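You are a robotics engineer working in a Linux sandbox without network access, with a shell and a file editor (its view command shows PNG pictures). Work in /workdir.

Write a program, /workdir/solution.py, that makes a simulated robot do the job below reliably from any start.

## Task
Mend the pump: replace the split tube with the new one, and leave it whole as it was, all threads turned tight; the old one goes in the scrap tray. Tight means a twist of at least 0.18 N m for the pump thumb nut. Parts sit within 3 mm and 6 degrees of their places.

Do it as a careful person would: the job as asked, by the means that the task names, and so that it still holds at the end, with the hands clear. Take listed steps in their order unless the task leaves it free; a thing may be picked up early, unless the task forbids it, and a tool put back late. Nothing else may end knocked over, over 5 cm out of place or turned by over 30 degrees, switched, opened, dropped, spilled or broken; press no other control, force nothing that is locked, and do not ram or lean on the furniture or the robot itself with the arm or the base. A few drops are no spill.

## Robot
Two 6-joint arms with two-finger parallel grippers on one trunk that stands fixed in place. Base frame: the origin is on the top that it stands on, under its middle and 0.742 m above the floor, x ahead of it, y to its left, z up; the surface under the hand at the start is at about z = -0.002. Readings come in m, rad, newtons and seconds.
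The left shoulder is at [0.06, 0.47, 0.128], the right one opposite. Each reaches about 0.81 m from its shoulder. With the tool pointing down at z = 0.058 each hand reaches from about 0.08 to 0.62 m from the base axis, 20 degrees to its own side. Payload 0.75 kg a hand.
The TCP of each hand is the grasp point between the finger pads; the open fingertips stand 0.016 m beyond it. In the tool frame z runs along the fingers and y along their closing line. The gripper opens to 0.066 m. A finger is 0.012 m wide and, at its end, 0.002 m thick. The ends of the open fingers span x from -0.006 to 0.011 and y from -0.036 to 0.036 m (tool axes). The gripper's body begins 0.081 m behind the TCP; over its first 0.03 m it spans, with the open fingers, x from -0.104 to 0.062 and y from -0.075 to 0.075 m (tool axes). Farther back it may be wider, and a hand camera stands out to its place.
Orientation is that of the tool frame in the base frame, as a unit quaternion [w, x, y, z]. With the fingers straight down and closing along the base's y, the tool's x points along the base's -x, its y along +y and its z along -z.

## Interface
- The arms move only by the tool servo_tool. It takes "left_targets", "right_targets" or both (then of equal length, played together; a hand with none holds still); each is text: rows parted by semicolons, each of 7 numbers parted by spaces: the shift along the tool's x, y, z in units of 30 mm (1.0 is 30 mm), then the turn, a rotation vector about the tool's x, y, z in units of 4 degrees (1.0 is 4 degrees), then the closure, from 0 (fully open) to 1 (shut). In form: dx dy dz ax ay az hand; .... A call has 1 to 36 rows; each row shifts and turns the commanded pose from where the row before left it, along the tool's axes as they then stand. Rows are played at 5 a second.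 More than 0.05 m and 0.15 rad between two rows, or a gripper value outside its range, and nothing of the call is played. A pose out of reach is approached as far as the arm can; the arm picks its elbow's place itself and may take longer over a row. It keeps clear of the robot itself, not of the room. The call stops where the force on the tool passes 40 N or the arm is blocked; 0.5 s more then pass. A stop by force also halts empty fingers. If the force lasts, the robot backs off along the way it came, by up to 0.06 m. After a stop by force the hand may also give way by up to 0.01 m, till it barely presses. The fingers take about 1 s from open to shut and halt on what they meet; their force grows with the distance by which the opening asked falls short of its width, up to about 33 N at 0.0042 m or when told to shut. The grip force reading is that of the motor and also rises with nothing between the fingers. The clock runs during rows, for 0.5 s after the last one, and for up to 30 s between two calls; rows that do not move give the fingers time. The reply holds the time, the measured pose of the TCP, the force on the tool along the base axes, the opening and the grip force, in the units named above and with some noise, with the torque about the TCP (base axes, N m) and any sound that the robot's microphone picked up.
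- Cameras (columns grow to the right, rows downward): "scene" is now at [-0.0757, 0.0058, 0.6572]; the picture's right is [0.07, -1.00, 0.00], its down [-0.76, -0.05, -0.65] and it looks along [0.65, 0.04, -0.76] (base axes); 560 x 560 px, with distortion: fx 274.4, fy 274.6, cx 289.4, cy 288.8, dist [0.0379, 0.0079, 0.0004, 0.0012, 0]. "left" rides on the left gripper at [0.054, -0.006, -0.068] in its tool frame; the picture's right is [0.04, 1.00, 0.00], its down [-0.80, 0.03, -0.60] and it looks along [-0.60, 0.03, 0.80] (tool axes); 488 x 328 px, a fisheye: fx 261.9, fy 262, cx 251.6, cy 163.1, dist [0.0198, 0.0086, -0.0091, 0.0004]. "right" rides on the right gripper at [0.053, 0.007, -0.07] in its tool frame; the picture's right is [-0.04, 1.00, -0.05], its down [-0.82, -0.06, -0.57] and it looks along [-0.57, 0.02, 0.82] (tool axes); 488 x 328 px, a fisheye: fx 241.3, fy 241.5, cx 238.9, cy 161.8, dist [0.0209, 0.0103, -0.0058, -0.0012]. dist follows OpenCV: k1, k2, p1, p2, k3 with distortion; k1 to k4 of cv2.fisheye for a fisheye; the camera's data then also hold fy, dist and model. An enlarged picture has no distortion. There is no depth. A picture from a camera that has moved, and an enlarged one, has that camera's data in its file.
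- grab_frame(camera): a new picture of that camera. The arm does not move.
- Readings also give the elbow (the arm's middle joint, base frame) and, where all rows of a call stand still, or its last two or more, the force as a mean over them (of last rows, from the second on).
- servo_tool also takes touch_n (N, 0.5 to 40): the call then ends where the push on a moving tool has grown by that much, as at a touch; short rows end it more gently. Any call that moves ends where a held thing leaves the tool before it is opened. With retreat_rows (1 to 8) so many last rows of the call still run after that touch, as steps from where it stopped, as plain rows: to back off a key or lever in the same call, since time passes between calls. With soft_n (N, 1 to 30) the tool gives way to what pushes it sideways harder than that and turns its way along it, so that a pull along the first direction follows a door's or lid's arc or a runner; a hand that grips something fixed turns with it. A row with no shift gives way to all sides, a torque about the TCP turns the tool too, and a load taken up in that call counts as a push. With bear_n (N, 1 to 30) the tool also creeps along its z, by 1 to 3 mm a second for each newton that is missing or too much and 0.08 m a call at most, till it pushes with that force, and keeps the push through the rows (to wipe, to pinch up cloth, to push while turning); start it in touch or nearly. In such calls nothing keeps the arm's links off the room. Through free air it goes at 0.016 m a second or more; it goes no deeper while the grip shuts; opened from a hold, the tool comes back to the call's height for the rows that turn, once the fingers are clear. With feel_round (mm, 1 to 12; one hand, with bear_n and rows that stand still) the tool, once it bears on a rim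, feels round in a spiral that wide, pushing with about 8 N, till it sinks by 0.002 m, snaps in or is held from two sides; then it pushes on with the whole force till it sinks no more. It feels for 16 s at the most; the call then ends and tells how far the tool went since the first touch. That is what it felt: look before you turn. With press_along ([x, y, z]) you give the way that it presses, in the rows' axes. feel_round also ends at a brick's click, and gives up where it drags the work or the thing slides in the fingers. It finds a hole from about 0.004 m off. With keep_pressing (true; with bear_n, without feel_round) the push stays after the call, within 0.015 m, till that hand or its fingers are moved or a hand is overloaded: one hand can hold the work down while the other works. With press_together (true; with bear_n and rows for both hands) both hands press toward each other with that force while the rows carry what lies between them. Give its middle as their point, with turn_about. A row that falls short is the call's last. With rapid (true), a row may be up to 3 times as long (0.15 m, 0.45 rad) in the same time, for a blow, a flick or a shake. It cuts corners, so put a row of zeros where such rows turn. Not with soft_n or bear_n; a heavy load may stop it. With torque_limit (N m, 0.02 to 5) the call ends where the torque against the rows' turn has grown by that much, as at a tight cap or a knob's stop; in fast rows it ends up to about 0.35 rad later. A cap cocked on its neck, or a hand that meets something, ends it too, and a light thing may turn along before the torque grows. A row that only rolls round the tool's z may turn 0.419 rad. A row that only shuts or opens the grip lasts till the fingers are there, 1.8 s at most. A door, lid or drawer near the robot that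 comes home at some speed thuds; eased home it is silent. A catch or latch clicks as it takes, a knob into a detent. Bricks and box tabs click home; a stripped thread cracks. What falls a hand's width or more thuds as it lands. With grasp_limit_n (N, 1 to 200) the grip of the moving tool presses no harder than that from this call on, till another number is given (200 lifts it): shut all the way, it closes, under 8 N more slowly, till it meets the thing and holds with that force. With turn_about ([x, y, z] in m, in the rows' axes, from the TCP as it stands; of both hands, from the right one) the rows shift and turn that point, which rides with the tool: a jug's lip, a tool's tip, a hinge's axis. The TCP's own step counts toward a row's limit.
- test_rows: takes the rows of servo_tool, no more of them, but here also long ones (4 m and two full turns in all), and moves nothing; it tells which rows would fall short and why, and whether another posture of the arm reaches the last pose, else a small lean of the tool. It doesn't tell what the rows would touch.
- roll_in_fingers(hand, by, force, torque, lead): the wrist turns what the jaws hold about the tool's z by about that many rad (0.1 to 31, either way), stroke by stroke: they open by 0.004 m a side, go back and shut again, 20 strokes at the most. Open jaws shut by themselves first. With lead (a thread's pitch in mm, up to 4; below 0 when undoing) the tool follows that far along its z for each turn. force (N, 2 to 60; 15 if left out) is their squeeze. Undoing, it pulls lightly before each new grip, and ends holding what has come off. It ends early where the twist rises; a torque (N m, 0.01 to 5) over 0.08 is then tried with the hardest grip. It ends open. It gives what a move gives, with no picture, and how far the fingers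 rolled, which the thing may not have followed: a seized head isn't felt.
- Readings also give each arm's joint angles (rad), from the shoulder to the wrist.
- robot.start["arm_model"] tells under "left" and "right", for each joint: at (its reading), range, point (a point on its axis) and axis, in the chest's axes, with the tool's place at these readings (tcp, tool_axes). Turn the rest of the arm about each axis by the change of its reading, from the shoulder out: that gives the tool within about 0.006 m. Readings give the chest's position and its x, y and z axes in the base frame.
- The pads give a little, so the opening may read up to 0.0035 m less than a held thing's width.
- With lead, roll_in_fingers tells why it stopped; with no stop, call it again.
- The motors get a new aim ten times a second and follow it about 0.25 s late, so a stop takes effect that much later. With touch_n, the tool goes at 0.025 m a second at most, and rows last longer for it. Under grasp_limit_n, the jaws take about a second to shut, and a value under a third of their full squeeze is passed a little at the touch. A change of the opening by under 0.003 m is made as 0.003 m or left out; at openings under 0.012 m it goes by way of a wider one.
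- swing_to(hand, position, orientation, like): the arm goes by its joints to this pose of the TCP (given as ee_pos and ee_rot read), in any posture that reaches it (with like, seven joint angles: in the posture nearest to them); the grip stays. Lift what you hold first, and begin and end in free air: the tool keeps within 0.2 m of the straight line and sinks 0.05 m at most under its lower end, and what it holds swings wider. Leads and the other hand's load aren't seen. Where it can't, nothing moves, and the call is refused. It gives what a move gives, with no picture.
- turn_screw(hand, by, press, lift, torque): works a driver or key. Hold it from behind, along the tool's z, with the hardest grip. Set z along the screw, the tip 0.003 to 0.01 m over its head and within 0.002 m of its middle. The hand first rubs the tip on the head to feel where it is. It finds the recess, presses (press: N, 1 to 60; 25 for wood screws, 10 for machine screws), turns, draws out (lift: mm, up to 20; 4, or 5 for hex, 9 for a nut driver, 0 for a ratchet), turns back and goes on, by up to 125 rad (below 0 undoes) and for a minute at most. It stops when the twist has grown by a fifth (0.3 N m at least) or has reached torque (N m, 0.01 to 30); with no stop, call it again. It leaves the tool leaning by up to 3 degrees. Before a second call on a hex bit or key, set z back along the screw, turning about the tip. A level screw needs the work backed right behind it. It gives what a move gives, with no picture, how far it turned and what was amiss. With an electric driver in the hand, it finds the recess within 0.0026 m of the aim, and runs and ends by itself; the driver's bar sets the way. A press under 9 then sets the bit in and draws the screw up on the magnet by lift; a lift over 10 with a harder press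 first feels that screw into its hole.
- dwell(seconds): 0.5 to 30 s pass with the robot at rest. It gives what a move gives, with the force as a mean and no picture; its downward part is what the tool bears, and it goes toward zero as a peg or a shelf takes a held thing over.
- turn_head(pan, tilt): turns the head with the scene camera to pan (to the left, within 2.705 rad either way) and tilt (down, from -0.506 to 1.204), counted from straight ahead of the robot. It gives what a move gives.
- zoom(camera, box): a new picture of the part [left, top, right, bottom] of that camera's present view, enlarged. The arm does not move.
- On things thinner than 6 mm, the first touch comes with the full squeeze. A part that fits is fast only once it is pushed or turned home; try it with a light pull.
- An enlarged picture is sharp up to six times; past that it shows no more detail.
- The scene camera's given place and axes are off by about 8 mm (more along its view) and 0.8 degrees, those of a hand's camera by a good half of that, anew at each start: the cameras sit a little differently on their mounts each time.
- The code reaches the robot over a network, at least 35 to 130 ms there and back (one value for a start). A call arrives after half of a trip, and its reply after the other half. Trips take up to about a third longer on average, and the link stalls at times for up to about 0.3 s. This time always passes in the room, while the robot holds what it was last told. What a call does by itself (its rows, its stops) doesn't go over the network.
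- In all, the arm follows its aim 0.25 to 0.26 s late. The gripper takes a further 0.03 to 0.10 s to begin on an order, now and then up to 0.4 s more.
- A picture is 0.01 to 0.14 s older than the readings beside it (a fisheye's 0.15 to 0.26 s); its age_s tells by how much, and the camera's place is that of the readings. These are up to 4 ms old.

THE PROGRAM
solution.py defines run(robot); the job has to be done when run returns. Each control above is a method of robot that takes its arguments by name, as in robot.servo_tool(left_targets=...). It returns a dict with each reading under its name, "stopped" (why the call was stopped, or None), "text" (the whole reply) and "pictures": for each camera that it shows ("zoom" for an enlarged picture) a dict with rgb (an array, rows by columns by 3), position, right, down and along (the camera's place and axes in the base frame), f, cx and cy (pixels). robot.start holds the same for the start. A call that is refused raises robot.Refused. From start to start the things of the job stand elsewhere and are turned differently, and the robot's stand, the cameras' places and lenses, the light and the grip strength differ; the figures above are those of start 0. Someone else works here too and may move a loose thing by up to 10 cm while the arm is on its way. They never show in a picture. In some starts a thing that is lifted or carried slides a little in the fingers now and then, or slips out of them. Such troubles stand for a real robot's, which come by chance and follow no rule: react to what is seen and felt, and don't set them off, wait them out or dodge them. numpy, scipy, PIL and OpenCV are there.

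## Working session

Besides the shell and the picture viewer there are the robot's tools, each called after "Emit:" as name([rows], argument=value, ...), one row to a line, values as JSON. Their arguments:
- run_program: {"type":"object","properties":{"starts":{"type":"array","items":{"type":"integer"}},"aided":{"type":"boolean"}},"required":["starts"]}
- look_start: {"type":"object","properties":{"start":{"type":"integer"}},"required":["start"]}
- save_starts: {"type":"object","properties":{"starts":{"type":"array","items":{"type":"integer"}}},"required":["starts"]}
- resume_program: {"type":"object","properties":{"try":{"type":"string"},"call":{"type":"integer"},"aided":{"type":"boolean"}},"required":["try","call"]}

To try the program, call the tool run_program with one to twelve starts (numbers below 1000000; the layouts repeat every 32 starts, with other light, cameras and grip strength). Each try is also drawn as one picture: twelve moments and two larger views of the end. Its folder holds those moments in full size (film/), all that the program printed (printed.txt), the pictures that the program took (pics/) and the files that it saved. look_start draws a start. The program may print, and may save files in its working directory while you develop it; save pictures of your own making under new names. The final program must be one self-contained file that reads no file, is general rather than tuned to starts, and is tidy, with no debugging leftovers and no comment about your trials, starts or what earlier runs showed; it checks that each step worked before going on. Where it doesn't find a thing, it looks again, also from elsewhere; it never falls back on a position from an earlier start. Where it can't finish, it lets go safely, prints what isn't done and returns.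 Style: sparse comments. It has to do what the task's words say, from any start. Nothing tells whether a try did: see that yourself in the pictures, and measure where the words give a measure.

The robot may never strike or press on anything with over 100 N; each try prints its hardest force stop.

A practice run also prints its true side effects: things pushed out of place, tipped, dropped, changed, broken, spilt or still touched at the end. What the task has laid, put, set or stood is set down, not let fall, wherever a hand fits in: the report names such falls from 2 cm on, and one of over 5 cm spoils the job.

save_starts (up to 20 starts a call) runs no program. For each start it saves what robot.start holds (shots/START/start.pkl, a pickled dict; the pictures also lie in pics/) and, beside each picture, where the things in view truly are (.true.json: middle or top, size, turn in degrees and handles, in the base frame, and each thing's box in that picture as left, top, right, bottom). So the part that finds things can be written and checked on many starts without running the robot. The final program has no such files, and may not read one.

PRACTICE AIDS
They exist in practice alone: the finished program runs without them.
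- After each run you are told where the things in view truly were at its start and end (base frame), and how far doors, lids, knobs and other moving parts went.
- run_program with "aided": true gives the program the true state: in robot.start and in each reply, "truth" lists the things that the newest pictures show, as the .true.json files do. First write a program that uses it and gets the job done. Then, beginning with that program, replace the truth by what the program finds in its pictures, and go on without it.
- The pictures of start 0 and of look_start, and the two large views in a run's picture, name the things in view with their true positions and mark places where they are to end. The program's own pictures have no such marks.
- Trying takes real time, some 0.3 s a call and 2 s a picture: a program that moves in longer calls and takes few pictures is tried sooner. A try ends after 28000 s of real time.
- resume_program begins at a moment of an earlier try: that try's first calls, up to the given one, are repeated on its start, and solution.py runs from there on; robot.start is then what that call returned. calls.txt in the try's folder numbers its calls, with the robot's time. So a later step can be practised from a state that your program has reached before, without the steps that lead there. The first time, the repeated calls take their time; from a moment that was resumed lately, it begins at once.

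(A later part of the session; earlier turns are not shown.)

```bash
cd /workdir && cat dev/p5_world.py dev/p3_shapes.py
```

```text
# ---------------------------------------------------------------- what is where

class Part:
    """A thing with a shape. Its holder is an arm, the pump, or nothing."""

    period, scaled = 2 * np.pi, True

    def __init__(self, name, plan, holder=None, seat=(0, 0, 0)):
        self.name, self.plan, self.holder, self.seat_mm = name, plan, holder, np.array(seat)
        self.local = None

    def resize(self, scale):
        self.mm = scale * MM if self.scaled else MM
        self.shape, self.seat = build(self.plan, self.mm / MM), shift(*self.seat_mm * self.mm)
        self.corners = np.vstack([solid.v for solid in self.shape if solid.weight])
        self.middle = (self.corners.min(0) + self.corners.max(0)) / 2
        self.radius = norm((self.corners - self.middle)[:, :2]).max()

    def pose(self):
        return self.holder.pose() @ self.local if self.holder else self.local

    def put(self, holder, T=None):
        T = self.pose() if T is None else T
        self.holder, self.local = holder, inv(holder.pose()) @ T if holder else T

    def standing(self, spot, yaw):
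        return pose(rz(yaw), spot) @ shift(*-self.middle[:2])


class Tray(Part):
    period, scaled = np.pi, False


class Piece(Part):
    """A part that is handled. In mm: where the fingertips go, its width there, the lift that frees it."""

    turns, leans = np.arange(0, 360, 30), (0, -5, 5, -10, 10, -15, 15, -20, 20)
    lead_in = (0, 0)

    def grasp(self, turn, lean):
        at = pose(rz(turn * DEG) @ DOWN @ rotv([0, lean * DEG, 0]), np.array(self.tips) * self.mm)
        return at @ shift(z=-TIP)

    def opening(self):
        return self.width * self.mm + 0.014


class Nut(Piece):
    period, leans = np.pi / 6, (0,)
    tips, width, free, home = (0, 0, 4), 26, 15.5, 8.5


class Cover(Piece):
    period = np.pi
    tips, width, free, home = (0, 0, 7.5), 22, 20, 1.5


class Tube(Piece):
    turns, lead_in = (0, 180), (0, -1)
    tips, width, free, home = (0, -52.7, 20), 6, 19.3, 1.8


class Head:
    def __init__(self, link):
        self.side, self.lens = 'scene', link.last['pictures']['scene']
        self.place, self.fix = camera_pose(self.lens), np.zeros(6)
        self.mount = np.eye(4)

    def pose(self):
        return nudged(self.place, self.fix)

    def camera(self):
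        return self.pose()


class Sight:
    """The result of one fit, which counts once it is accepted."""

    def __init__(self, eye, fix, places, score, scores):
        self.eye, self.fix, self.places, self.score, self.scores = eye, fix, places, score, scores

    def accept(self):
        self.eye.fix = self.fix
        for part, local in self.places.items():
            part.local = local


class World:
    GOOD = 0.42
    TILE = 0.14
    SWAY = spread(1.5, 1.5, 0.4, 0.4)

    def __init__(self, robot):
        self.link = Link(robot)
        self.head, self.left, self.right = Head(self.link), Arm(self.link, 'left'), Arm(self.link, 'right')
        self.arms = [self.left, self.right]
        self.pump = Part('pump', pump_plan() + board_plan())
        self.cover = Cover('cover', cover_plan(), self.pump, (0, 0, g.cz))
        self.nuts = [Nut(name, nut_plan(), self.pump, (x, 0, g.nz)) for name, x in (('left nut', -52), ('right nut', 52))]
        self.old = Tube('split tube', tube_plan(TAN, BROWN), self.pump)
        self.new = Tube('new tube', tube_plan(WHITE, CREAM))
        self.tray = Tray('scrap tray', tray_plan())
        self.parts = [self.pump, self.cover, *self.nuts, self.old, self.new, self.tray]
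        self.resize(1.03)

    def resize(self, scale):
        self.scale, self.leaflet = scale, build(leaflet_plan(), scale)
        for part in self.parts:
            part.resize(scale)
            if part.holder is self.pump:
                part.local = pose(None if part.local is None else part.local[:3, :3], part.seat[:3, 3])

    def known(self):
        return [part for part in self.parts if part.local is not None]

    def held_by(self, holder):
        return [part for part in self.parts if part.holder is holder]

    def from_seat(self, part):
        return inv(self.pump.pose() @ part.seat) @ part.pose()

    def height(self, part):
        return self.from_seat(part)[2, 3]

    def inset(self, part, solid, point):
        """How far a point lies inside the outline of a slab of that part."""
        P = apply(inv(part.pose()), point)[..., :2]
        return np.minimum(P - solid.v.min(0)[:2], solid.v.max(0)[:2] - P).min(-1)

    def ground(self, xy):
        """The point there on the tray's floor, the board or the table."""
        point, board = np.r_[xy[:2], 0], self.pump.shape[-1]
        for part, slab in ((self.tray, self.tray.shape[0]), (self.pump, board)):
            if part.local is not None and self.inset(part, slab, point) > 0:
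                return point + [0, 0, part.pose()[2, 3] + slab.v[:, 2].max() + slab.r]
        table = board.v[:, 2].min() - board.r
        return point + [0, 0, -table if self.pump.local is None else self.pump.pose()[2, 3] + table]

    def room(self, points, without):
        """At least how far each point is from the head's post, the leaflet and the other parts."""
        room = norm(points[..., :2]) - 0.045
        things = [(part.pose(), part.shape) for part in self.known() if part is not without]
        for T, shape in things + [(self.pump.pose(), self.leaflet)]:
            P = apply(inv(T), points)
            for solid in shape:
                near = norm(P - solid.centre) - solid.reach < room
                if solid.weight and near.any():
                    room[near] = np.minimum(room[near], (P[near] @ solid.n.T + solid.d).max(1))
        return room

    def zoom(self, eye, points, margin=0.05):
        """An enlarged picture that shows these points as far as the camera does."""
        P = apply(inv(eye.camera()), points)
        xy = np.clip(P[:, :2] / np.maximum(P[:, 2:], 0.01), [-1.1, -0.7], [1.1, 0.7])
        low, high = xy.min(0) - margin, xy.max(0) + margin
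        mid, half = (low + high) / 2, np.clip((high - low) / 2, 0.05, 0.8)
        c = lens_pixels(eye.lens, mid + half * np.array([[-1, -1], [-1, 1], [1, -1], [1, 1]]))
        height, width = eye.lens['rgb'].shape[:2]
        frame = np.clip([c[:2, 0].max(), c[::2, 1].max(), c[2:, 0].min(), c[1::2, 1].min()], 0, [width, height] * 2)
        return View(self.link('zoom', camera=eye.side, box=[int(round(v)) for v in frame])['pictures']['zoom'])

    def picture(self, eye, parts, margin=0.05):
        return self.zoom(eye, np.vstack([apply(part.pose(), part.corners) for part in parts]), margin)

    def measure(self, eye, view, loose, sway=None, also=(), **search):
        """Fit the loose parts (each with its spread) and the camera (with its sway) to a picture."""
        parts = self.known()
        shapes = [part.shape for part in parts] + [build(fingers_plan(arm.gap())) for arm in self.arms]
        rest = {other: other.pose() for other in self.arms}
        bare = nudged(eye.pose(), -eye.fix)
        fix, sway = (eye.fix, np.zeros(6)) if sway is None else (np.zeros(6), sway)
        sigma = np.array([sway, *loose.values()])

        def locals_of(x):
            moves = (x.reshape(-1, 6) * sigma)[1:]
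            pivots = [shift(*(inv(p.local)[:3, 3] if p.holder in self.arms else p.middle)) for p in loose]
            return {part: part.local @ at @ twist(d) @ inv(at) for part, d, at in zip(loose, moves, pivots)}

        def place(x):
            moved, frames = locals_of(x), {**rest, None: np.eye(4), eye: nudged(bare, fix + x[:6] * sway)}
            for part in parts:
                frames[part] = frames[part.holder] @ moved.get(part, part.local)
            to_camera = inv(frames[eye] @ eye.mount)
            return [to_camera @ frames[thing] for thing in parts + self.arms]

        wanted = {part: parts.index(part) for part in (*loose, *also)}
        try:
            x, edges = fit(view, shapes, place, list(wanted.values()), sigma.size, **search)
        except Trouble:
            return Sight(eye, eye.fix, {}, 0, dict.fromkeys(wanted, 0))
        scores = {part: edges.score([i]) for part, i in wanted.items()}
        sight = Sight(eye, fix + x[:6] * sway, locals_of(x), edges.score(), scores)
        debug_fit(self, sight, edges, place(x), x.reshape(-1, 6) * sigma)  # DEV
        return sight

    def refind(self, eye, view, part, doubt, least=GOOD):
        """Fit one part, and what sits on it, from farther off; gives the score."""
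        first, sights = part.local, []
        round_part, sway = isinstance(part, Nut), spread(0, 8 if eye is self.head else 2, 0, 0)
        for turn in (0, part.period / 2) if round_part else (0,):
            part.local = first @ pose(rz(turn))
            sights.append(self.measure(eye, view, {part: doubt}, sway, self.held_by(part), search=70,
                                       turns=(0,) if round_part else np.arange(-3, 4) * 3 * DEG,
                                       growths=(0.94, 1, 1.06)))
        part.local = first
        best = max(sights, key=lambda sight: sight.score)
        if best.score > least:
            best.accept()
        return best.score

    def look_at(self, eye, part, doubt):
        """Measure a part by itself; tells whether it was seen."""
        distance = norm(apply(part.pose(), part.middle) - eye.camera()[:3, 3])
        view = self.picture(eye, [part], 0.025 / distance)
        sight = self.measure(eye, view, {part: doubt}, self.SWAY)
        least = max(sight.score, self.GOOD)
        if sight.score < 0.62 and self.refind(eye, view, part, 2 * doubt, least) > least:
            return True
        if sight.score > self.GOOD:
            sight.accept()
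        return sight.score > self.GOOD

    def look_at_pump(self, arm, part, doubt):
        """Measure a part against the pump in one picture; tells whether both were seen."""
        others = [other for other in self.held_by(self.pump) if other is not part]
        view = self.picture(arm, [self.pump, part, *others])
        for again in (False, True):
            loose = {self.pump: spread(0.8, 0, 0, 0.5), part: doubt}
            sight = max((self.measure(arm, view, loose, self.SWAY, others, steady=steady) for steady in (6, 0)),
                        key=lambda sight: sight.score + sight.scores[part])
            poor = [thing for thing in (self.pump, part) if sight.scores[thing] < self.GOOD - 0.1 * again]
            if not poor:
                sight.accept()
                return True
            for thing in () if again else poor:
                self.refind(arm, view, thing, spread(6, 0, 0, 3) if thing is self.pump else 3 * doubt)
        return False

    def guesses(self, eye, part, spot):
        """Poses around a spot in which the part matches a picture, each with its score."""
        group, eye.fix = [part] + self.held_by(part), np.zeros(6)
        shapes = [member.shape for member in group]
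        square = np.array([[-1, -1, 0], [-1, 1, 0], [1, -1, 0], [1, 1, 0]])
        view, camera = self.zoom(eye, spot + square * (self.TILE / 2 + part.radius)), eye.camera()
        if part is not self.pump:
            group, shapes = group + [self.pump], shapes + [self.pump.shape[-1:]]
        reach = 0.6 * self.TILE * view.f / apply(inv(camera), spot)[2]
        for yaw in np.arange(0, part.period - 0.01, 10 * DEG):
            part.put(None, part.standing(spot, yaw))
            poses = [inv(camera) @ member.pose() for member in group]
            edges = Edges(view, shapes, poses, range(len(group)), 6)
            score, moved = edges.slide(poses, reach)
            a, b = (camera[:3, :3] @ view.rays(uv.mean(0)) for uv in (edges.project(poses)[0], moved))
            drop = spot[2] + max(part.middle[2], 0) - camera[2, 3]
            yield score, shift(*drop * (b / b[2] - a / a[2])) @ part.pose()

    def search(self, eye, part, spot):
        """Look for a part around a spot."""
        try:
            guesses = sorted(self.guesses(eye, part, spot), key=lambda guess: -guess[0])
        except Trouble:
            guesses = []
        debug('search', part.name, spot * 1e3, [(round(float(s), 2), round(yaw_of(T) / DEG)) for s, T in guesses[:6]])  # DEV
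        best, tried = (self.GOOD, None), []
        for score, T in guesses:
            if score < max(0.15, 0.7 * guesses[0][0]) or best[0] > 0.7 or len(tried) == 3:
                break
            if any(norm(miss(T, other) / spread(30, 30, 1, 35)) < 1 for other in tried):
                continue
            tried.append(T)
            part.local, middle = None, apply(T, part.middle)
            if part is self.pump or self.room(middle[None], part)[0] > 0:
                part.local = part.standing(self.ground(middle), yaw_of(T))
                score = self.refind(eye, self.picture(eye, [part]), part, spread(15, 0, 0, 8))
                best = max(best, (score, part.local), key=lambda found: found[0])
        part.local = best[1]
        return part.local is not None

    def tiles(self, near):
        spots = [np.array([x, y]) * self.TILE + [0.11, 0] for x in range(4) for y in range(-3, 4)]
        return [np.array(near[:2])] + sorted(spots, key=lambda spot: norm(spot - near[:2]))

    def calibrate_mount(self, arm):
        """Find the hand camera's true place from the open fingers in its picture."""
        tips = [(x, y, z) for x in (-0.02, 0.015) for y in (-0.04, 0.04) for z in (-0.01, 0.025)]
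        view = self.zoom(arm, apply(arm.pose(), tips))
        sigma = spread(2.5, 5, 0.25, 0.25)
        x, edges = fit(view, [build(fingers_plan(arm.gap()))], lambda x: [inv(arm.told_mount @ twist(x * sigma))],
                       [0], 6, search=40, growths=(0.88, 0.94, 1, 1.06, 1.12))
        debug('mount', arm.side, edges.score(), x * sigma / spread(1, 1, 1, 1))  # DEV
        if edges.score() > 0.6:
            arm.mount = arm.told_mount @ twist(x * sigma)
        return edges.score() > 0.6

    def calibrate(self, sights):
        """Joint offsets, the pump's place and the parts' size from several views of the pump."""
        first, sigma = self.pump.local, np.r_[np.array([1, 0.7, 0.7, 3, 2, 4]) * DEG, [2 * MM] * 3]
        errors = {self.left: slice(5, 14), self.right: slice(14, 23), self.head: slice(23, 29)}

        def adopt(x):
            self.pump.local = nudged(first, np.r_[x[:3] * 0.03, 0, 0, x[3] * 0.1])
            self.head.place = camera_pose(self.head.lens) @ twist(x[errors[self.head]] * spread(5, 9, 0.5, 0.5))
            for arm in self.arms:
                arm.offsets, arm.base[:3] = np.split(x[errors[arm]] * sigma, [6])
            return 1.03 + 0.04 * x[4]

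        def residuals(x):
            scale, out = adopt(x), [x]
            for eye, q, T in sights:
                seen = self.pump.local @ pose(T[:3, :3], T[:3, 3] * scale)
                if eye is self.head:
                    pump = self.head.place @ inv(seen) @ self.pump.local
                    out.append(miss(pump, self.pump.local) / spread(1.5, 1.5, 0.5, 0.2))
                else:
                    out.append(miss(seen @ inv(eye.mount), eye.pose(q)) / spread(0.6, 0.6, 0.3, 0.2))
            return np.concatenate(out)

        for eye in errors:
            eye.fix = np.zeros(6)
        solution = least_squares(residuals, np.zeros(29), loss='soft_l1', max_nfev=30, ftol=1e-4)
        self.resize(adopt(solution.x))
        debug('calibrated', self.scale, self.left.offsets / DEG, self.right.offsets / DEG, self.pump.local[:3, 3] * 1e3, 'res', np.abs(solution.fun[29:]).reshape(-1, 6).max(1))  # DEV


# ---------------------------------------------------------------- shapes (mm, at nominal size)

GREY, DARK, BLUE, BLACK = (215, 215, 220), (62, 62, 74), (62, 92, 160), (45, 45, 48)
YELLOW, WHITE, CREAM, TAN = (255, 235, 80), (245, 245, 248), (250, 245, 225), (205, 175, 125)
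ORANGE, BROWN, RED = (235, 125, 85), (175, 125, 70), (215, 60, 65)


def box(x, y, z, r, colour, **more):
    x, y, z = ((min(v) + r, max(v) - r) for v in (x, y, z))
    return [(a, b, c) for a in x for b in y for c in z], r, colour, more


def rod(a, b, radius, r, colour, sides=24, **more):
    a, b = np.array(a, float), np.array(b, float)
    w = unit(b - a)
    u = unit(np.cross(w, [0, 0, 1] if abs(w[2]) < 0.9 else [1, 0, 0]))
    t = np.arange(sides)[:, None] * 2 * np.pi / sides
    ring = (radius - r) * (1 + (np.pi / sides) ** 2 / 3) * (np.cos(t) * u + np.sin(t) * np.cross(w, u))
    return np.r_[a + r * w + ring, b - r * w + ring], r, colour, more


def build(plan, scale=1.0):
    return [Solid(np.array(p) * MM * scale, r * MM * scale, colour, **more) for p, r, colour, more in plan]


def pump_plan():
    """Origin on the top face under the rotor, x through the studs, y from the tube's bar to its bend."""
    plan = [box((-g.bx, g.bx), (-g.by, g.by), (-g.bh, 0), g.br, GREY),
            box((-g.lx, g.lx), (-g.by - 0.2, -g.by + 3), (g.lz0, g.lz1), 0, (30, 85, 130), weight=0.5),
            box((-g.sx, g.sx), (g.sy0, g.sy1), (-0.5, g.sh), 0.5, DARK)]
    for m in (-1, 1):
        plan += [box((m * g.wi, m * g.wo), (g.wy, 1), (-0.5, g.wh), 0.5, DARK),
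                 box((m * g.ci, m * g.co), (g.cy, g.cy1), (-0.5, g.wh), 0.5, DARK),
                 rod((m * 52, 0, 0), (m * 52, 0, g.ph), g.pr, 0.3, DARK),
                 rod((m * 52, 0, g.ph), (m * 52, 0, g.sth), g.str, 0.5, (190, 190, 200), 12, weight=0.6)]
    plan.append(rod((0, 0, 0), (0, 0, g.hh), g.hr, 0.5, ORANGE))
    for a in np.array([90, 210, 330]) * DEG:
        x, y = g.rr * np.cos(a), g.rr * np.sin(a)
        spoke = np.array(box((0, g.arm), (-g.aw, g.aw), (g.rh, g.hh), 0, ORANGE)[0]) @ rz(a).T
        plan += [rod((x, y, 0), (x, y, g.rh), g.rro, 0.5, GREY, 12, weight=0), (spoke, 0, ORANGE, dict(weight=0))]
    for k in range(8):
        plan.append(([(r * np.cos(a), r * np.sin(a), z) for a in (k * np.pi / 8, (k + 1) * np.pi / 8)
                      for r in (g.ai, g.ao) for z in (0, g.wh)], 0, DARK, {}))
    return plan


def board_plan():
    return [box((-334, 334), (-102, 139), (-61, -50), 0.5, BLUE, weight=0)]


def cover_plan():
    return [box((-g.cx, g.cx), (g.cyf, g.cyb), (0, g.ct), 0, (70, 90, 98), alpha=0.62),
            rod((0, 0, g.ct - 1.2), (0, 0, g.kh), g.kr, 1.2, (58, 56, 72))]


def nut_plan():
    lobe = [(-15, g.nv), (-5.5, g.nr), (5.5, g.nr), (15, g.nv)]
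    plan = [([rz((first + a + b) * DEG) @ [r, 0, z] for a in range(0, 360, 90) for b, r in lobe for z in (g.n0, g.nh)],
             0, YELLOW, {}) for first in (0, 30, 60)]
    return plan + [rod((0, 0, 0), (0, 0, g.n0), g.nc, 0, YELLOW, 12, weight=0.3),
                   rod((0, 0, -0.1), (0, 0, g.nh + 0.1), g.nhole, 0, (170, 140, 50), 12)]


def tray_plan():
    half = [(75, -74), (75, 74), (69, 80), (-69, 80)]
    rim = np.array(half + [(-x, -y) for x, y in half])
    floor = [(*0.94 * corner, z) for corner in rim for z in (0, 4)]
    section = ((0.94, 0), (1, 8), (1, 25), (0.96, 25))
    walls = [[(*k * corner, z) for corner in ends for k, z in section] for ends in zip(rim, np.roll(rim, 1, 0))]
    return [(points, 0, RED, {}) for points in [floor] + walls]


def tube_plan(bar, hose):
    plan = [box((-g.tx, g.tx), (g.ty0, g.ty1), (0, g.th), 0.8, bar),
            box((-g.ax, g.ax), (g.ay0, g.ay1), (g.th - 0.8, g.ah), 0.8, bar)]
    bend = [(g.ux * np.cos(a), g.uy + g.ux * np.sin(a), g.uz) for a in np.arange(9) * np.pi / 8]
    path = [(g.ux, g.ty1, g.uz)] + bend + [(-g.ux, g.ty1, g.uz)]
    plan += [rod(a, b, g.ur, 0, hose, 12) for a, b in zip(path, path[1:])]
    return plan + [rod((m * g.zx, g.ty0, g.zz), (m * g.zx, g.zy, g.zz), g.zr, 0.5, bar, 12) for m in (-1, 1)]


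def leaflet_plan():
    """The room behind the board, where the leaflet leans."""
    return [([(x, y, z) for x in (-300, 300) for y, z in ((152, -61), (290, 200), (500, 200), (500, -61))], 0, WHITE, {})]


def hand_points(gap):
    """Points on the outside of an open hand, in the tool's frame."""
    side = gap / MM / 2
    finger = [(x, side + y, z) for xs, y, z in (((-2, 8), 2, 16), ((-9, 12), 11, -4), ((-17, 16), 20, -24),
                                                ((-25, 21), 32, -50)) for x in xs]
    body = [(-30, 75, -81), (30, 75, -81), (-65, 30, -81), (-104, 25, -81), (-104, 25, -120), (70, 20, -55)]
    return np.vstack([np.array(finger + body) * [1, m, 1] for m in (-1, 1)]) * MM


def fingers_plan(gap):
    plan = []
    for m in (-1, 1):
        wedge = [(x, y, 16) for x in (-2.38, 7.63) for y in (-0.06, 1.52)]
        wedge += [(-25.39, 6.39, -48), (-25.39, 30.8, -48), (15.42, 3.97, -24), (15.42, 19.81, -24)]
        root = box((-17, 21), (6, 40), (-75, -22), 0, BLACK)[0]
        plan += [((np.array(points) + [0, gap / MM / 2, 0]) * [1, m, 1], 0, BLACK, dict(weight=weight))
                 for points, weight in ((wedge, 1), (root, 0))]
    return plan
```

```bash
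cd /workdir && cat dev/p2_vision.py dev/harness.py dev/t10.py dev/t11.py mk.sh d lg.py dev/build.py; cat dev/geo.json
```

```text
# ---------------------------------------------------------------- fitting shapes to pictures

class Solid:
    """Convex hull of some points, grown by a rounding radius."""

    def __init__(self, points, radius, colour, weight=1.0, alpha=1.0):
        self.v, self.r = np.array(points, float), radius
        self.colour, self.weight, self.alpha = np.array(colour, float), weight, alpha
        hull = ConvexHull(self.v)
        eq = hull.equations
        edges = np.array([(*np.delete(corners, k), f, g)
                          for f, (corners, others) in enumerate(zip(hull.simplices, hull.neighbors))
                          for k, g in enumerate(others) if f < g and eq[f, :3] @ eq[g, :3] < 0.9999])
        self.ends, self.sides = edges[:, :2], eq[edges[:, 2:], :3]
        eq = eq[np.unique(np.round(eq[:, :3], 4) + 0.0, axis=0, return_index=True)[1]]
        self.n, self.d = eq[:, :3], eq[:, 3] - radius
        self.centre = self.v.mean(0)
        self.reach = norm(self.v - self.centre).max() + 2 * radius

    def hit(self, eye, rays):
        to = self.centre - eye
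        near = np.flatnonzero(to @ to - (rays @ to) ** 2 < self.reach ** 2)
        slope = rays[near] @ self.n.T
        t = -(self.n @ eye + self.d) / np.where(np.abs(slope) < 1e-12, 1e-12, slope)
        enter = np.where(slope < 0, t, -np.inf)
        ok = (enter.max(1) < np.where(slope < 0, np.inf, t).min(1)) & (enter.max(1) > 0)
        return near[ok], enter[ok].max(1), self.n[enter[ok].argmax(1)]

    def outline(self, eye, pitch):
        a, b = self.v[self.ends[:, 0]], self.v[self.ends[:, 1]]
        front = np.einsum('ekj,ej->ek', self.sides, eye - a) > self.r
        rim = front[:, 0] != front[:, 1]
        crease = front.all(1) & ((self.sides[:, 0] * self.sides[:, 1]).sum(1) < 0.6)
        e = np.flatnonzero(rim | crease)
        arc = np.r_[0, np.cumsum(norm(unit(a[e] - eye) - unit(b[e] - eye)))]
        at = np.interp(np.arange(pitch / 2, arc[-1] - 1e-9, pitch), arc, np.arange(len(arc)))
        e = e[at.astype(int)]
        points = a[e] + at[:, None] % 1 * (b - a)[e]
        mid = unit(self.sides[e].sum(1))
        out = unit(np.cross((b - a)[e], points - eye))
        out *= np.where((out * mid).sum(1) < 0, -1, 1)[:, None]
        self.tag = np.c_[e, at % 1]  # DEV
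        return points + self.r * np.where(rim[e, None], out, mid), out, np.where(rim[e], 1, 0.3) * self.weight


def camera_pose(picture):
    U, _, V = np.linalg.svd(np.column_stack([picture['right'], picture['down'], picture['along']]))
    return pose(U @ V, picture['position'])


def lens_pixels(picture, xy):
    xy = np.asarray(xy, float)
    r, k = np.maximum(norm(xy), 1e-9), picture.get('dist')
    if k is None:
        gain = np.ones_like(r)
    elif picture.get('model') == 'fisheye':
        t = np.arctan(r)
        gain = t * (1 + k[0] * t ** 2 + k[1] * t ** 4 + k[2] * t ** 6 + k[3] * t ** 8) / r
    else:
        gain = 1 + k[0] * r ** 2 + k[1] * r ** 4
    return xy * gain[..., None] * [picture['f'], picture.get('fy', picture['f'])] + [picture['cx'], picture['cy']]


class View:
    """An enlarged picture, which is a plain pinhole view."""

    def __init__(self, picture):
        self.rgb, self.f = np.ascontiguousarray(picture['rgb']), picture['f']
        self.c = np.array([picture['cx'], picture['cy']])
        self.size = np.array(self.rgb.shape[1::-1])
        self.told = camera_pose(picture)
        self.blurred = {}

    def pixels(self, points):
        return points[..., :2] / np.maximum(points[..., 2:], 1e-4) * self.f + self.c

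    def rays(self, uv):
        return unit(np.concatenate([(uv - self.c) / self.f, np.ones(np.shape(uv)[:-1] + (1,))], -1))

    def sample(self, uv, blur):
        if blur not in self.blurred:
            self.blurred[blur] = cv2.GaussianBlur(self.rgb.astype(np.float32), (0, 0), blur)
        return cv2.remap(self.blurred[blur], uv.astype(np.float32), None, cv2.INTER_LINEAR,
                         borderMode=cv2.BORDER_REPLICATE)


def trace(view, shapes, poses, uv):
    """Expected colour and depth at some pixels; the poses are in the camera's frame."""
    rays = view.rays(uv)
    depth, colour = np.full(len(rays), 9.0), np.full((len(rays), 3), 165.0)
    for opaque in (True, False):
        for shape, T in zip(shapes, poses):
            eye, local, up = inv(T)[:3, 3], rays @ T[:3, :3], view.told[2, :3] @ T[:3, :3]
            for solid in shape:
                if (solid.alpha == 1) != opaque:
                    continue
                k, t, n = solid.hit(eye, local)
                ok = t < depth[k]
                lit = solid.colour * (0.72 + 0.28 * np.clip(n[ok] @ up, 0, 1))[:, None]
                colour[k[ok]] += solid.alpha * (lit - colour[k[ok]])
                if opaque:
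                    depth[k[ok]] = t[ok]
    return colour, depth


class Edges:
    """Points on the visible edges of the wanted shapes, with the colour step expected across each."""

    def __init__(self, view, shapes, poses, wanted, pitch=4.0):
        rows = []
        for i in wanted:
            T = poses[i]
            for solid in shapes[i]:
                if solid.weight:
                    P, N, w = solid.outline(inv(T)[:3, 3], pitch / view.f)
                    rows.append(np.c_[P, N, apply(T, P), N @ T[:2, :3].T, w, np.full(len(P), i)])
                    rows[-1] = np.c_[rows[-1], np.full(len(P), shapes[i].index(solid)), solid.tag]  # DEV
        A = np.vstack(rows)
        uv = view.pixels(A[:, 6:9])
        inside = (A[:, 8] > 0.01) & (uv > 3).all(1) & (uv < view.size - 4).all(1)
        A, uv = A[inside], uv[inside]
        n, k, far = unit(A[:, 9:11]), len(A), norm(A[:, 6:9])
        colour, depth = trace(view, shapes, poses, np.r_[uv + 2.5 * n, uv - 2.0 * n])
        step = colour[:k] - colour[k:]
        ok = (np.minimum(depth[:k], depth[k:] + 6 * MM) > far * (1 - 5 / view.f) - 2 * MM) & (norm(step) > 22)
        if ok.sum() < 12:
            raise Trouble('nothing of it is in view')
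        self.view, self.P, self.N, self.shape = view, A[ok, :3], A[ok, 3:6], A[ok, 12].astype(int)
        self.step, self.contrast = unit(step[ok]), norm(step[ok])
        self.w = A[ok, 11] * np.clip(self.contrast / 70, 0, 1)
        self.found = np.zeros(ok.sum())
        self.tag = A[ok, 13:]  # DEV

    def project(self, poses):
        T = np.array(poses)[self.shape]
        points = np.einsum('nij,nj->ni', T[:, :3, :3], self.P) + T[:, :3, 3]
        return self.view.pixels(points), unit(np.einsum('nij,nj->ni', T[:, :2, :3], self.N))

    def match(self, uv, n, reach, blur):
        """How far along its normal each edge lies in the picture, and how clearly it shows."""
        d = max(0.5, blur / 2)
        s = np.arange(-int(reach / d) - 2, int(reach / d) + 3) * d
        line = uv[:, None] + s[None, :, None] * n[:, None]
        beside = n[:, None, ::-1] * [1, -1] * 1.5 * max(1, blur)
        values = sum(self.view.sample(line + k * beside, blur) for k in (-1, 0, 1)) / 3
        slope = (values[:, 2:] - values[:, :-2]) * 1.25 * np.hypot(blur, 1.0) / d
        g = np.einsum('nkc,nc->nk', slope, self.step)
        g *= np.clip(g / (norm(slope) + 1e-6), 0, 1)
        mid = g[:, 1:-1]
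        strength = np.maximum(mid, 0) / (0.5 * self.contrast[:, None])
        peak = (mid >= g[:, 2:]) & (mid > g[:, :-2]) & (mid > 7)
        merit = peak * strength / (1 + strength) * np.exp(-(s[2:-2] / reach) ** 2)
        i, k = np.arange(len(uv)), merit.argmax(1)
        a, b, c = g[i, k], g[i, k + 1], g[i, k + 2]
        off = s[k + 2] + d * np.clip(0.5 * (a - c) / np.minimum(a - 2 * b + c, -1e-6), -0.5, 0.5)
        return off, peak[i, k] * np.clip(2 * strength[i, k] - 0.2, 0, 1)

    def slide(self, poses, reach, turns=(0,), growths=(1,)):
        """The shift, turn and growth in the picture that match best: its score and the moved points."""
        uv, n = self.project(poses)
        k = 3 if reach < 45 else 4
        small = cv2.GaussianBlur(self.view.rgb.astype(np.float32), (0, 0), 0.8 * k)[::k, ::k]
        G = np.concatenate([cv2.Sobel(small, -1, 1, 0), cv2.Sobel(small, -1, 0, 1)], 2) / 8
        G /= norm(G)[..., None] + 8
        d = np.arange(-int(reach / k) - 1, int(reach / k) + 2)
        size = [cv2.getOptimalDFTSize(v + len(d)) for v in G.shape[:2]]
        spectrum = np.fft.rfft2(G, size, (0, 1))
        expected = np.c_[self.step * n[:, :1], self.step * n[:, 1:]] * (self.w / self.w.sum())[:, None]
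        mid, best = uv.mean(0), (-1, uv)
        for turn in turns:
            for growth in growths:
                moved = (uv - mid) @ rz(turn)[:2, :2].T * growth + mid
                p = np.round(moved / k).astype(int)
                stamp = np.zeros(size + [6], np.float32)
                np.add.at(stamp, (p[:, 1] % size[0], p[:, 0] % size[1]), expected)
                score = np.fft.irfft2((spectrum * np.fft.rfft2(stamp, axes=(0, 1)).conj()).sum(2), size)[np.ix_(d, d)]
                y, x = np.unravel_index(score.argmax(), score.shape)
                if score[y, x] > best[0]:
                    best = (score[y, x], moved + [d[x] * k, d[y] * k])
        return best

    def score(self, shapes=None):
        w = self.w if shapes is None else self.w * np.isin(self.shape, shapes)
        return w @ self.found / (w.sum() + 2)


def fit(view, shapes, place, wanted, size, search=0, turns=(0,), growths=(1,), steady=0):
    """Fit x, which has a unit normal prior; place(x) gives the poses of the shapes in the camera's frame.

    The last `steady` entries of x move only in the fine stages.
    """
    x, eye = np.zeros(size), np.eye(size)

    def linearise():
        uv, n = edges.project(place(x))
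        return uv, n, np.stack([(edges.project(place(x + 1e-3 * d))[0] - uv) / 1e-3 for d in eye], -1)

    stages = [(10, 2.0), (6, 1.2), (3, 0.7), (2.5, 0.7)]
    if search:
        edges = Edges(view, shapes, place(x), wanted)
        goal = edges.slide(place(x), search, turns, growths)[1]
        for _ in range(3):
            uv, _, J = linearise()
            J = J.reshape(-1, size)
            x += np.linalg.solve(2 * J.T @ J / len(J) + eye, 2 * J.T @ (goal - uv).ravel() / len(J) - x)
        stages.insert(0, (16, 3.0))
    for reach, blur in stages:
        edges = Edges(view, shapes, place(x), wanted)
        _, n, J = linearise()
        J = np.einsum('nk,nkj->nj', n, J) * (np.arange(size) < size - steady * (reach > 5))
        for _ in range(3):
            off, seen = edges.match(*edges.project(place(x)), reach, blur)
            dx = np.zeros(size)
            for width in (1, 0.5, 0.3, 0.3):
                w = edges.w * seen / (1 + ((off - J @ dx) / (width * reach)) ** 2) ** 2 * 0.6 / reach
                dx = np.linalg.solve(J.T @ (w[:, None] * J) + eye, J.T @ (w * off) - x)
                edges.found = seen * (np.abs(off - J @ dx) < 1.6)
            x += dx
    return x, edges



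# ================= DEV HARNESS
import pickle, os, traceback, time
np.set_printoptions(precision=1, suppress=True, linewidth=200)
DEV = dict(rec=None, n=0)
class Rec:
    def __init__(s, robot):
        s.robot=robot; s.start=robot.start; s.Refused=robot.Refused; s.log=[('start',{},robot.start)]; s.calls=0; s.truth={}; s.t=0
        s.take(robot.start)
    def take(s,r):
        d={}
        for t in r.get('truth',[]):
            if 'centre' in t: d.setdefault(t['name'],[]).append(t)
        s.truth.update(d); s.fresh=d; s.t=r.get('time_s',s.t)
    def __getattr__(s,n):
        def f(**k):
            r=getattr(s.robot,n)(**k); s.calls+=1
            s.log.append((n,k,r)); s.take(r)
            if r.get('stopped'): debug('STOPPED',n,r['stopped'])
            ex=extra(r)
            if ex and n!='zoom': debug('REPLY',n,ex)
            return r
        return f
def extra(r): return {k:v for k,v in r.items() if not(k.startswith(('left_','right_','chest','head pan','left joints allow','right joints allow')) or k in('stopped','text','time_s','truth','pictures','arm_model'))}
def debug(*a):
    R=DEV['rec']
    print(f'[{R.calls} {R.t:.0f}s]' if R else '',*[('%.3f'%x if isinstance(x,float) else x) for x in a],flush=True)
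def overlay(edges,poses,k=2):
    im=cv2.resize(edges.view.rgb,None,fx=k,fy=k,interpolation=cv2.INTER_CUBIC)[...,::-1].copy()
    for p,f in zip(edges.project(poses)[0],edges.found):
        cv2.circle(im,tuple(int(v) for v in np.round(np.clip((p+.5)*k-.5,-1e4,1e4)*16)),22,(0,255,0) if f>0.3 else (0,0,255),-1,cv2.LINE_AA,4)
    return im
def debug_fit(w,sight,edges,poses,d):
    DEV['n']+=1; R=DEV['rec']; DEV['last']=(edges,poses)
    if DEV.get('quiet'): return
    U=spread(1,1,1,1)
    debug('fit',DEV['n'],sight.eye.side,'%.2f'%sight.score,'cam',d[0]/U,*['%s %.2f %s'%(p.name,s,d[1+list(sight.places).index(p)]/U if p in sight.places else '') for p,s in sight.scores.items()])
    if R:
        os.makedirs('fits',exist_ok=True); cv2.imwrite(f"fits/{DEV['n']:03d}.jpg",overlay(edges,poses))
        parts=[p for p in w.parts if p.local is not None]
        R.log.append(('fit',dict(n=DEV['n'],eye=sight.eye.side,poses=poses,names=[p.name for p in parts],holders=[getattr(p.holder,'side',getattr(p.holder,'name',None)) for p in parts],gaps=[a.gap() for a in w.arms],scale=w.scale,scores={p.name:s for p,s in sight.scores.items()}),{}))
TRUE={'left nut':'pump thumb nut','right nut':'pump thumb nut','cover':'pump cover','new tube':'new tube','split tube':'split tube','scrap tray':'scrap tray','pump':'detergent pump'}
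def truth(*names):
    R=DEV['rec']
    for n in names: debug('TRUTH',n,[(t['centre'],t['yaw'],t['tilt'],t['foot_top_z']) for t in R.fresh.get(n,[])])
def compare(w):
    for p in w.known():
        c=apply(p.pose(),p.middle); ts=DEV['rec'].truth.get(TRUE[p.name],[])
        if ts:
            t=min(ts,key=lambda t:norm(c-t['centre'])); debug('ERR',p.name,(c-t['centre'])*1e3,'yaw %.0f'%(wrap(yaw_of(p.pose())-t['yaw']*DEG)/DEG))
def checkpoint(w,name):
    R=DEV['rec']; w.link.robot=None
    pickle.dump((w,R.calls,DEV['n']),open(f'ck_{name}.pkl'.replace(' ','_'),'wb')); w.link.robot=R
    debug('CHECKPOINT',name)
def restore(path):
    w,calls,DEV['n']=pickle.loads(path); R=DEV['rec']; R.calls=calls; w.link.robot=R
    return w
def run(robot):
    import sys,types
    m=sys.modules.setdefault(World.__module__,types.ModuleType(World.__module__))
    for k,v in list(globals().items()):
        if isinstance(v,type) and not hasattr(m,k): setattr(m,k,v)
    R=DEV['rec']=Rec(robot); t=time.time()
    try: trial(R)
    except Exception: traceback.print_exc(file=sys.stdout)
    finally:
        pickle.dump(R.log,open('log.pkl','wb'))
        debug('real time %.0f cpu %.0f'%(time.time()-t,time.process_time()))
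def trial(R):
    w=Repair(R); w.survey(); compare(w); checkpoint(w,'s0')
    for k,(step,part,_) in enumerate(w.steps()):
        debug('STEP',step.__name__,part.name); w.persist(step,part); checkpoint(w,f's{k+1}')
    w.clear(); debug('ALL DONE')
def trial(R):
    w=restore(CK)
    for k,(step,part,_) in list(enumerate(w.steps()))[FIRST:LAST]:
        debug('STEP',step.__name__,part.name); w.persist(step,part); checkpoint(w,f's{k+1}')
    w.clear(); debug('ALL DONE')
#!/bin/bash
# mk.sh run ck first last [trial] : build a resume program with the checkpoint embedded
python3 - "$@" <<'P'
import sys,base64,subprocess,re
run,ck,a,b=sys.argv[1:5]; t=sys.argv[5] if len(sys.argv)>5 else 'dev/t11.py'
data=open(f'/workdir/runs/{run}/ck_{ck}.pkl','rb').read()
open('/tmp/trial.py','w').write(f'import base64\nCK=base64.b64decode({base64.b64encode(data)!r})\nFIRST,LAST={a},{b}\n'+open(t).read())
subprocess.run(['python3','dev/build.py','/tmp/trial.py'])
print([l for l in open(f'/workdir/runs/{run}/debug.txt') if l.replace(' ','_').strip().endswith('CHECKPOINT_'+ck)])
P
#!/bin/bash
# d run [grep]
grep -E "${2:-.}" /workdir/runs/$1/debug.txt | sed -E 's/ +/ /g; s/\[ /[/g; s/ \]/]/g; s/-0\.( |\])/0\1/g; s/([0-9])\.( |\])/\1\2/g' | cut -c1-${W:-190}
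import pickle,sys,numpy as np
L=[x for x in pickle.load(open(f'/workdir/runs/{sys.argv[1]}/log.pkl','rb')) if x[0]!='fit']
a,b=int(sys.argv[2]),int(sys.argv[3]); off=int(sys.argv[4]) if len(sys.argv)>4 else 0
for i in range(a,b+1):
    n,k,r=L[i-off]
    if n!='servo_tool': print(i,n); continue
    s='left' if 'left_targets' in k else 'right'; rows=k[s+'_targets'].split(';')
    print(i,s,len(rows),[round(float(v),2) for v in rows[-1].split()],r['time_s'],r[s+'_ee_pos'],r[s+'_joint angles'],r[s+'_wrist_force'],r[s+'_torque'],r[s+'_finger_gap'],r[s+'_grasp_force'])
print(L[b-off][2]['text'][-300:])
import sys,json,glob
def core(dev=True):
    s=''.join(open(f).read() for f in sorted(glob.glob('/workdir/dev/p[0-9]_*.py')))
    if dev:
        if 'g.bx' in s: s+='import types\ng=types.SimpleNamespace(**%r)\n'%json.load(open('/workdir/dev/geo.json'))
        return s+open('/workdir/dev/harness.py').read()
    return ''.join(l for l in s.splitlines(True) if '# DEV' not in l).rstrip()+'\n'
if __name__=='__main__':
    if sys.argv[1]=='final': s=core(False)
    else:
        s=core()+open(sys.argv[1]).read()
        s+='''
_run=run
def run(robot):
    import contextlib
    with open('debug.txt','w') as f, contextlib.redirect_stdout(f): _run(robot)
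    print(''.join(l[:160]+'\\n' for l in open('debug.txt').read().splitlines()[-2:]))
'''
    compile(s,'solution.py','exec'); open('/workdir/solution.py','w').write(s)
{"bx": 64.882, "by": 60.049, "bh": 50.5, "br": 3, "wi": 35.9, "wo": 46.323, "wh": 18.43, "wy": -42.6, "ci": 40.6, "co": 46.326, "cy": -59.283, "ch": 17.578, "wr": 0.5, "sx": 18.462, "sy0": -59.328, "sy1": -56.3, "sh": 8.486, "stud": 52, "pr": 8.321, "ph": 17.974, "str": 2.664, "sth": 37.355, "cx": 63.114, "cyf": -47.288, "cyb": 46.21, "ct": 4.471, "kr": 11.008, "kh": 18.827, "krr": 1.2, "cz": 18.58, "nr": 13.0, "nh": 13.4, "n0": 4.0, "nc": 8, "nrr": 0.8, "nz": 23.0, "nhole": 3.2, "tx": 39.76, "ty0": -55.781, "ty1": -42.872, "th": 17.273, "tr": 0.548, "ax": 14.728, "ay0": -55.787, "ay1": -49.588, "ah": 31.155, "ux": 30.594, "uz": 4.6, "ur": 4.496, "uy": 0.045, "zr": 3.615, "zy": -70.562, "zz": 7.326, "zx": 30.653, "rr": 16.5, "rro": 7, "rh": 14, "hr": 11.15, "hh": 16.35, "kx": 40, "ky": 37, "kw": 10, "kd": 8, "kz": 11, "fxa": -2.378, "fxb": 7.627, "fy0": -0.063, "fy1": 1.525, "fia": -16.757, "fib": 15.421, "fiy": 3.973, "foa": -11, "fob": 11, "foy": 19.81, "lz0": -2.213, "lz1": -22.493, "lx": 62.511, "ai": 36.2, "ao": 43.66, "cy1": -42.6, "arm": 17, "aw": 3, "tz": 0, "ncr": 0.8, "nv": 12.2, "rx": 75, "ry": 80}
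```

```bash
cd /workdir && ls runs | tail -8; W=150 ./d 019_start1 'STEP|Setback|STOP|height|TRUTH|twist|seated|aligned|inserted' | awk '/put_on_nut/{f=1} f' | head -70
```

```text
017_start4
018_start0
019_start0
019_start1
019_start13
019_start3
019_start4
019_start8
[329 496s] STEP put_on_nut left nut
[357 540s] aligned left nut [0.1 0.4 18.6 0.9 0.5 -149.8]
[373 553s] inserted left nut [0.3 0.1 6.1 0.5 0.7 -150]
[376 556s] height 6.052 twist 0.053 lag 4.708 tips 8.574
[376 556s] TRUTH pump thumb nut [([0.318, 0.066, 0.094], -175.0, 0, [0.087, 0.101]), ([0.302, -0.1, 0.015], 159.0, 0, [0.008, 0.022])]
[384 570s] height 5.234 twist 0.050 lag 0.910 tips 7.184
[384 570s] TRUTH pump thumb nut [([0.318, 0.066, 0.094], -140.0, 0, [0.087, 0.101]), ([0.302, -0.1, 0.015], 159.0, 0, [0.008, 0.022])]
[394 588s] height 4.478 twist 0.077 lag 0.012 tips 5.977
[394 588s] TRUTH pump thumb nut [([0.318, 0.066, 0.093], -105.0, 0, [0.086, 0.1]), ([0.302, -0.1, 0.015], 159.0, 0, [0.008, 0.022])]
[403 604s] height 3.549 twist 0.139 lag -8.138 tips 5.285
[403 604s] TRUTH pump thumb nut [([0.317, 0.067, 0.092], -70.0, 0, [0.085, 0.099]), ([0.302, -0.1, 0.015], 159.0, 0, [0.008, 0.022])]
[410 619s] height 2.635 twist 0.068 lag -8.288 tips 7.161
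[410 619s] TRUTH pump thumb nut [([0.317, 0.067, 0.091], -34.0, 0, [0.084, 0.098]), ([0.302, -0.1, 0.015], 159.0, 0, [0.008, 0.022])]
[415 630s] height 1.798 twist 0.066 lag -7.996 tips 7.350
[415 630s] TRUTH pump thumb nut [([0.317, 0.068, 0.09], 0.0, 0, [0.083, 0.097]), ([0.302, -0.1, 0.015], 159.0, 0, [0.008, 0.022])]
[423 645s] height 0.971 twist 0.095 lag -5.764 tips 7.405
[423 645s] TRUTH pump thumb nut [([0.318, 0.067, 0.09], 37.0, 0, [0.083, 0.096]), ([0.302, -0.1, 0.015], 159.0, 0, [0.008, 0.022])]
[431 661s] height 0.396 twist 0.221 lag -0.619 tips 7.527
[431 661s] TRUTH pump thumb nut [([0.318, 0.067, 0.089], -178.0, 0, [0.082, 0.096]), ([0.302, -0.1, 0.015], 159.0, 0, [0.008, 0.022])]
[438 678s] STOPPED servo_tool stopped in row 14 (left hand): the held thing left the tool; the commanded pose is now the measured one
Setback: the left arm stopped: stopped in row 14 (left hand): the held thing left the tool; the commanded pose is now the measured one.
[455 708s] STOPPED servo_tool stopped in row 7 (left hand): the held thing left the tool; the commanded pose is now the measured one
Setback: the left arm stopped: stopped in row 7 (left hand): the held thing left the tool; the commanded pose is now the measured one.
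[471 734s] STOPPED servo_tool stopped in row 7 (left hand): the held thing left the tool; the commanded pose is now the measured one
Setback: the left arm stopped: stopped in row 7 (left hand): the held thing left the tool; the commanded pose is now the measured one.
[488 763s] STOPPED servo_tool stopped in row 7 (left hand): the held thing left the tool; the commanded pose is now the measured one
Setback: the left arm stopped: stopped in row 7 (left hand): the held thing left the tool; the commanded pose is now the measured one.
[505 791s] STOPPED servo_tool stopped in row 6 (left hand): the held thing left the tool; the commanded pose is now the measured one
Setback: the left arm stopped: stopped in row 6 (left hand): the held thing left the tool; the commanded pose is now the measured one.
 debug('STEP',step.__name__,part.name); w.persist(step,part); checkpoint(w,f's{k+1}')
```

```bash
cd /workdir && for s in 3 4 13; do echo == $s; W=130 ./d 019_start$s 'STEP|STOP|height|twist|seated|aligned|inserted' | awk '/put_on_nut/{f=1} f' | head -24; done; python3 lg.py 019_start1 436 438
```

```text
== 3
[330 502s] STEP put_on_nut left nut
[356 545s] aligned left nut [0.1 -0.2 19.4 0.2 0.1 -119.9]
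[362 549s] inserted left nut [1.7 0.1 12.9 -0.6 0.7 -120.4]
[393 593s] height 4.897 twist 0.078 lag 6.919 tips 6.961
[403 611s] height 4.202 twist 0.128 lag 5.445 tips 3.699
[412 628s] height 3.444 twist 0.088 lag -8.012 tips 3.549
[420 644s] height 3.104 twist 0.124 lag -8.040 tips 8.817
[428 660s] height 2.534 twist 0.119 lag -1.665 tips 9.629
[436 677s] height 2.293 twist 0.088 lag 2.982 tips 8.382
[441 688s] height 1.516 twist 0.099 lag 1.788 tips 7.425
[445 700s] STOPPED servo_tool stopped in row 14 (left hand): the held thing left the tool; the commanded pose is now the measured 
[462 730s] STOPPED servo_tool stopped in row 7 (left hand): the held thing left the tool; the commanded pose is now the measured o
[479 759s] STOPPED servo_tool stopped in row 7 (left hand): the held thing left the tool; the commanded pose is now the measured o
[496 788s] STOPPED servo_tool stopped in row 7 (left hand): the held thing left the tool; the commanded pose is now the measured o
 debug('STEP',step.__name__,part.name); w.persist(step,part); checkpoint(w,f's{k+1}')
== 4
[351 545s] STEP put_on_nut left nut
[379 591s] aligned left nut [-0.3 0 17.1 -0.6 1.2 120]
[386 596s] inserted left nut [0.4 0.5 15.9 -0.7 1 119.8]
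[396 609s] inserted left nut [0 0 4.9 -1 0.7 120.1]
[399 612s] height 4.393 twist 0.125 lag 13.971 tips 6.906
[408 629s] height 3.415 twist 0.082 lag -6.114 tips 3.143
[415 644s] height 2.655 twist 0.090 lag -7.827 tips 5.535
[421 657s] height 1.842 twist 0.083 lag -7.155 tips 6.117
[428 671s] height 0.808 twist 0.081 lag -6.277 tips 6.878
[436 688s] height 0.000 twist 0.110 lag 2.910 tips 8.079
[442 700s] height -0.720 twist 0.096 lag 2.519 tips 4.836
[448 716s] STOPPED servo_tool stopped in row 13 (right hand): the held thing left the tool; the commanded pose is now the measured
[466 749s] STOPPED servo_tool stopped in row 8 (right hand): the held thing left the tool; the commanded pose is now the measured 
[558 815s] STOPPED servo_tool stopped in row 8 (right hand): the held thing left the tool; the commanded pose is now the measured 
[575 845s] STOPPED servo_tool stopped in row 8 (right hand): the held thing left the tool; the commanded pose is now the measured 
[592 875s] STOPPED servo_tool stopped in row 8 (right hand): the held thing left the tool; the commanded pose is now the measured 
 debug('STEP',step.__name__,part.name); w.persist(step,part); checkpoint(w,f's{k+1}')
== 13
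[366 562s] STEP put_on_nut left nut
[387 596s] aligned left nut [0.3 -0.1 19.7 0.1 -1.4 179.6]
[394 602s] inserted left nut [0.1 -0.4 14.1 0.8 -0.8 179.7]
[405 615s] inserted left nut [0.3 0.4 6.7 0.9 -1.1 179.3]
[408 618s] height 6.787 twist 0.094 lag 5.766 tips 9.466
[417 634s] height 6.697 twist 0.136 lag 3.020 tips 9.173
[424 647s] height 5.880 twist 0.140 lag 2.850 tips 8.930
[433 663s] height 5.109 twist 0.139 lag 2.886 tips 8.910
[441 678s] height 4.186 twist 0.103 lag 2.827 tips 8.569
[448 691s] height 3.427 twist 0.181 lag -1.547 tips 8.199
[454 704s] height 2.588 twist 0.152 lag -1.590 tips 8.095
[462 720s] height 2.005 twist 0.138 lag 3.634 tips 9.080
[469 736s] STOPPED servo_tool stopped in row 14 (left hand): the held thing left the tool; the commanded pose is now the measured 
[487 767s] STOPPED servo_tool stopped in row 8 (left hand): the held thing left the tool; the commanded pose is now the measured o
[504 795s] STOPPED servo_tool stopped in row 7 (left hand): the held thing left the tool; the commanded pose is now the measured o
[521 823s] STOPPED servo_tool stopped in row 8 (left hand): the held thing left the tool; the commanded pose is now the measured o
[538 852s] STOPPED servo_tool stopped in row 8 (left hand): the held thing left the tool; the commanded pose is now the measured o
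 debug('STEP',step.__name__,part.name); w.persist(step,part); checkpoint(w,f's{k+1}')
436 left 6 [0.02, -0.03, -0.0, 0.07, 0.04, 0.07, 0.49] 672.0 [0.3158, 0.0636, 0.1048] [1.0, 0.435, 0.0, 1.374, 0.023, 1.292, 2.833] [-2.7, 3.2, 0.1] [0.0, -0.05, 0.08] 0.0333 0.0
437 left 3 [0.0, 0.0, 0.0, 0.0, 0.0, 0.0, 1.0] 673.8 [0.3158, 0.0636, 0.1049] [1.0, 0.435, 0.0, 1.374, 0.023, 1.292, 2.833] [-1.8, 2.4, 0.1] [0.09, -0.07, 0.06] 0.025 8.5
438 left 14 [-0.0, 0.0, 0.0, -0.0, -0.0, 5.81, 1.0] 678.3 [0.3212, 0.0589, 0.1069] [0.997, 0.436, 0.0, 1.365, 0.019, 1.269, -2.843] [-2.1, 3.5, -3.1] [-0.1, -0.12, -0.04] 0.0 8.2
 joints allow a turn about the tool's z of: [0.175, -5.76]
chest position: [-0.0001, 0.0002, 0.1281]
chest axes: [[1.0, 0.0, 0.0], [0.0, 1.0, 0.0], [0.0, 0.0, 1.0]]
head pan, tilt: [-0.016, 0.974]
stopped in row 14 (left hand): the held thing left the tool; the commanded pose is now the measured one
```

```bash
cd /workdir && for s in 0 1 3 4 8 13; do echo == $s; W=110 ./d 019_start$s 'STEP|Setback' | grep -v "held thing" ; done; ls runs/019_start0
```

```text
== 0
[32 44s] STEP take_off left nut
[121 204s] STEP take_off right nut
[211 363s] STEP take_off cover
[239 404s] STEP scrap split tube
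Setback: the scrap tray is not where it was.
[309 489s] STEP put_in new tube
[353 546s] STEP put_in cover
[403 609s] STEP put_on_nut left nut
[546 843s] STEP put_on_nut right nut
Setback: the grip missed the right nut.
== 1
[31 43s] STEP take_off left nut
[112 187s] STEP take_off right nut
[177 300s] STEP take_off cover
[205 339s] STEP scrap split tube
[231 373s] STEP put_in new tube
[280 438s] STEP put_in cover
[329 496s] STEP put_on_nut left nut
 debug('STEP',step.__name__,part.name); w.persist(step,part); checkpoint(w,f's{k+1}')
== 3
[31 41s] STEP take_off left nut
[112 185s] STEP take_off right nut
[191 323s] STEP take_off cover
[215 352s] STEP scrap split tube
[240 384s] STEP put_in new tube
[294 459s] STEP put_in cover
[330 502s] STEP put_on_nut left nut
Setback: the left nut is not where it was.
 debug('STEP',step.__name__,part.name); w.persist(step,part); checkpoint(w,f's{k+1}')
== 4
[31 44s] STEP take_off left nut
[107 180s] STEP take_off right nut
Setback: the right arm stopped: stopped in row 2 (right hand): the force on the tool passed its limit at 94 N 
[199 340s] STEP take_off cover
[223 372s] STEP scrap split tube
[248 404s] STEP put_in new tube
[305 485s] STEP put_in cover
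[351 545s] STEP put_on_nut left nut
 debug('STEP',step.__name__,part.name); w.persist(step,part); checkpoint(w,f's{k+1}')
== 8
[31 42s] STEP take_off left nut
[109 177s] STEP take_off right nut
[181 304s] STEP take_off cover
[204 330s] STEP scrap split tube
[228 359s] STEP put_in new tube
[288 440s] STEP put_in cover
Setback: the cover is not where it was.
[346 508s] STEP put_on_nut left nut
[500 758s] STEP put_on_nut right nut
Setback: the grip missed the right nut.
 debug('STEP',step.__name__,part.name); w.persist(step,part); checkpoint(w,f's{k+1}')
== 13
[31 44s] STEP take_off left nut
[117 198s] STEP take_off right nut
[203 351s] STEP take_off cover
[230 388s] STEP scrap split tube
[259 428s] STEP put_in new tube
[317 504s] STEP put_in cover
[366 562s] STEP put_on_nut left nut
 debug('STEP',step.__name__,part.name); w.persist(step,part); checkpoint(w,f's{k+1}')
calls.txt
ck_over_cover.pkl
ck_over_left_nut.pkl
ck_over_new_tube.pkl
ck_over_right_nut.pkl
ck_s0.pkl
ck_s1.pkl
ck_s2.pkl
ck_s3.pkl
ck_s4.pkl
ck_s5.pkl
ck_s6.pkl
ck_s7.pkl
ck_s8.pkl
ck_snug_left_nut.pkl
ck_snug_right_nut.pkl
ck_trouble253.pkl
ck_trouble493.pkl
ck_trouble509.pkl
ck_trouble599.pkl
debug.txt
film
film.png
fits
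log.pkl
pics
printed.txt
solution.py
```

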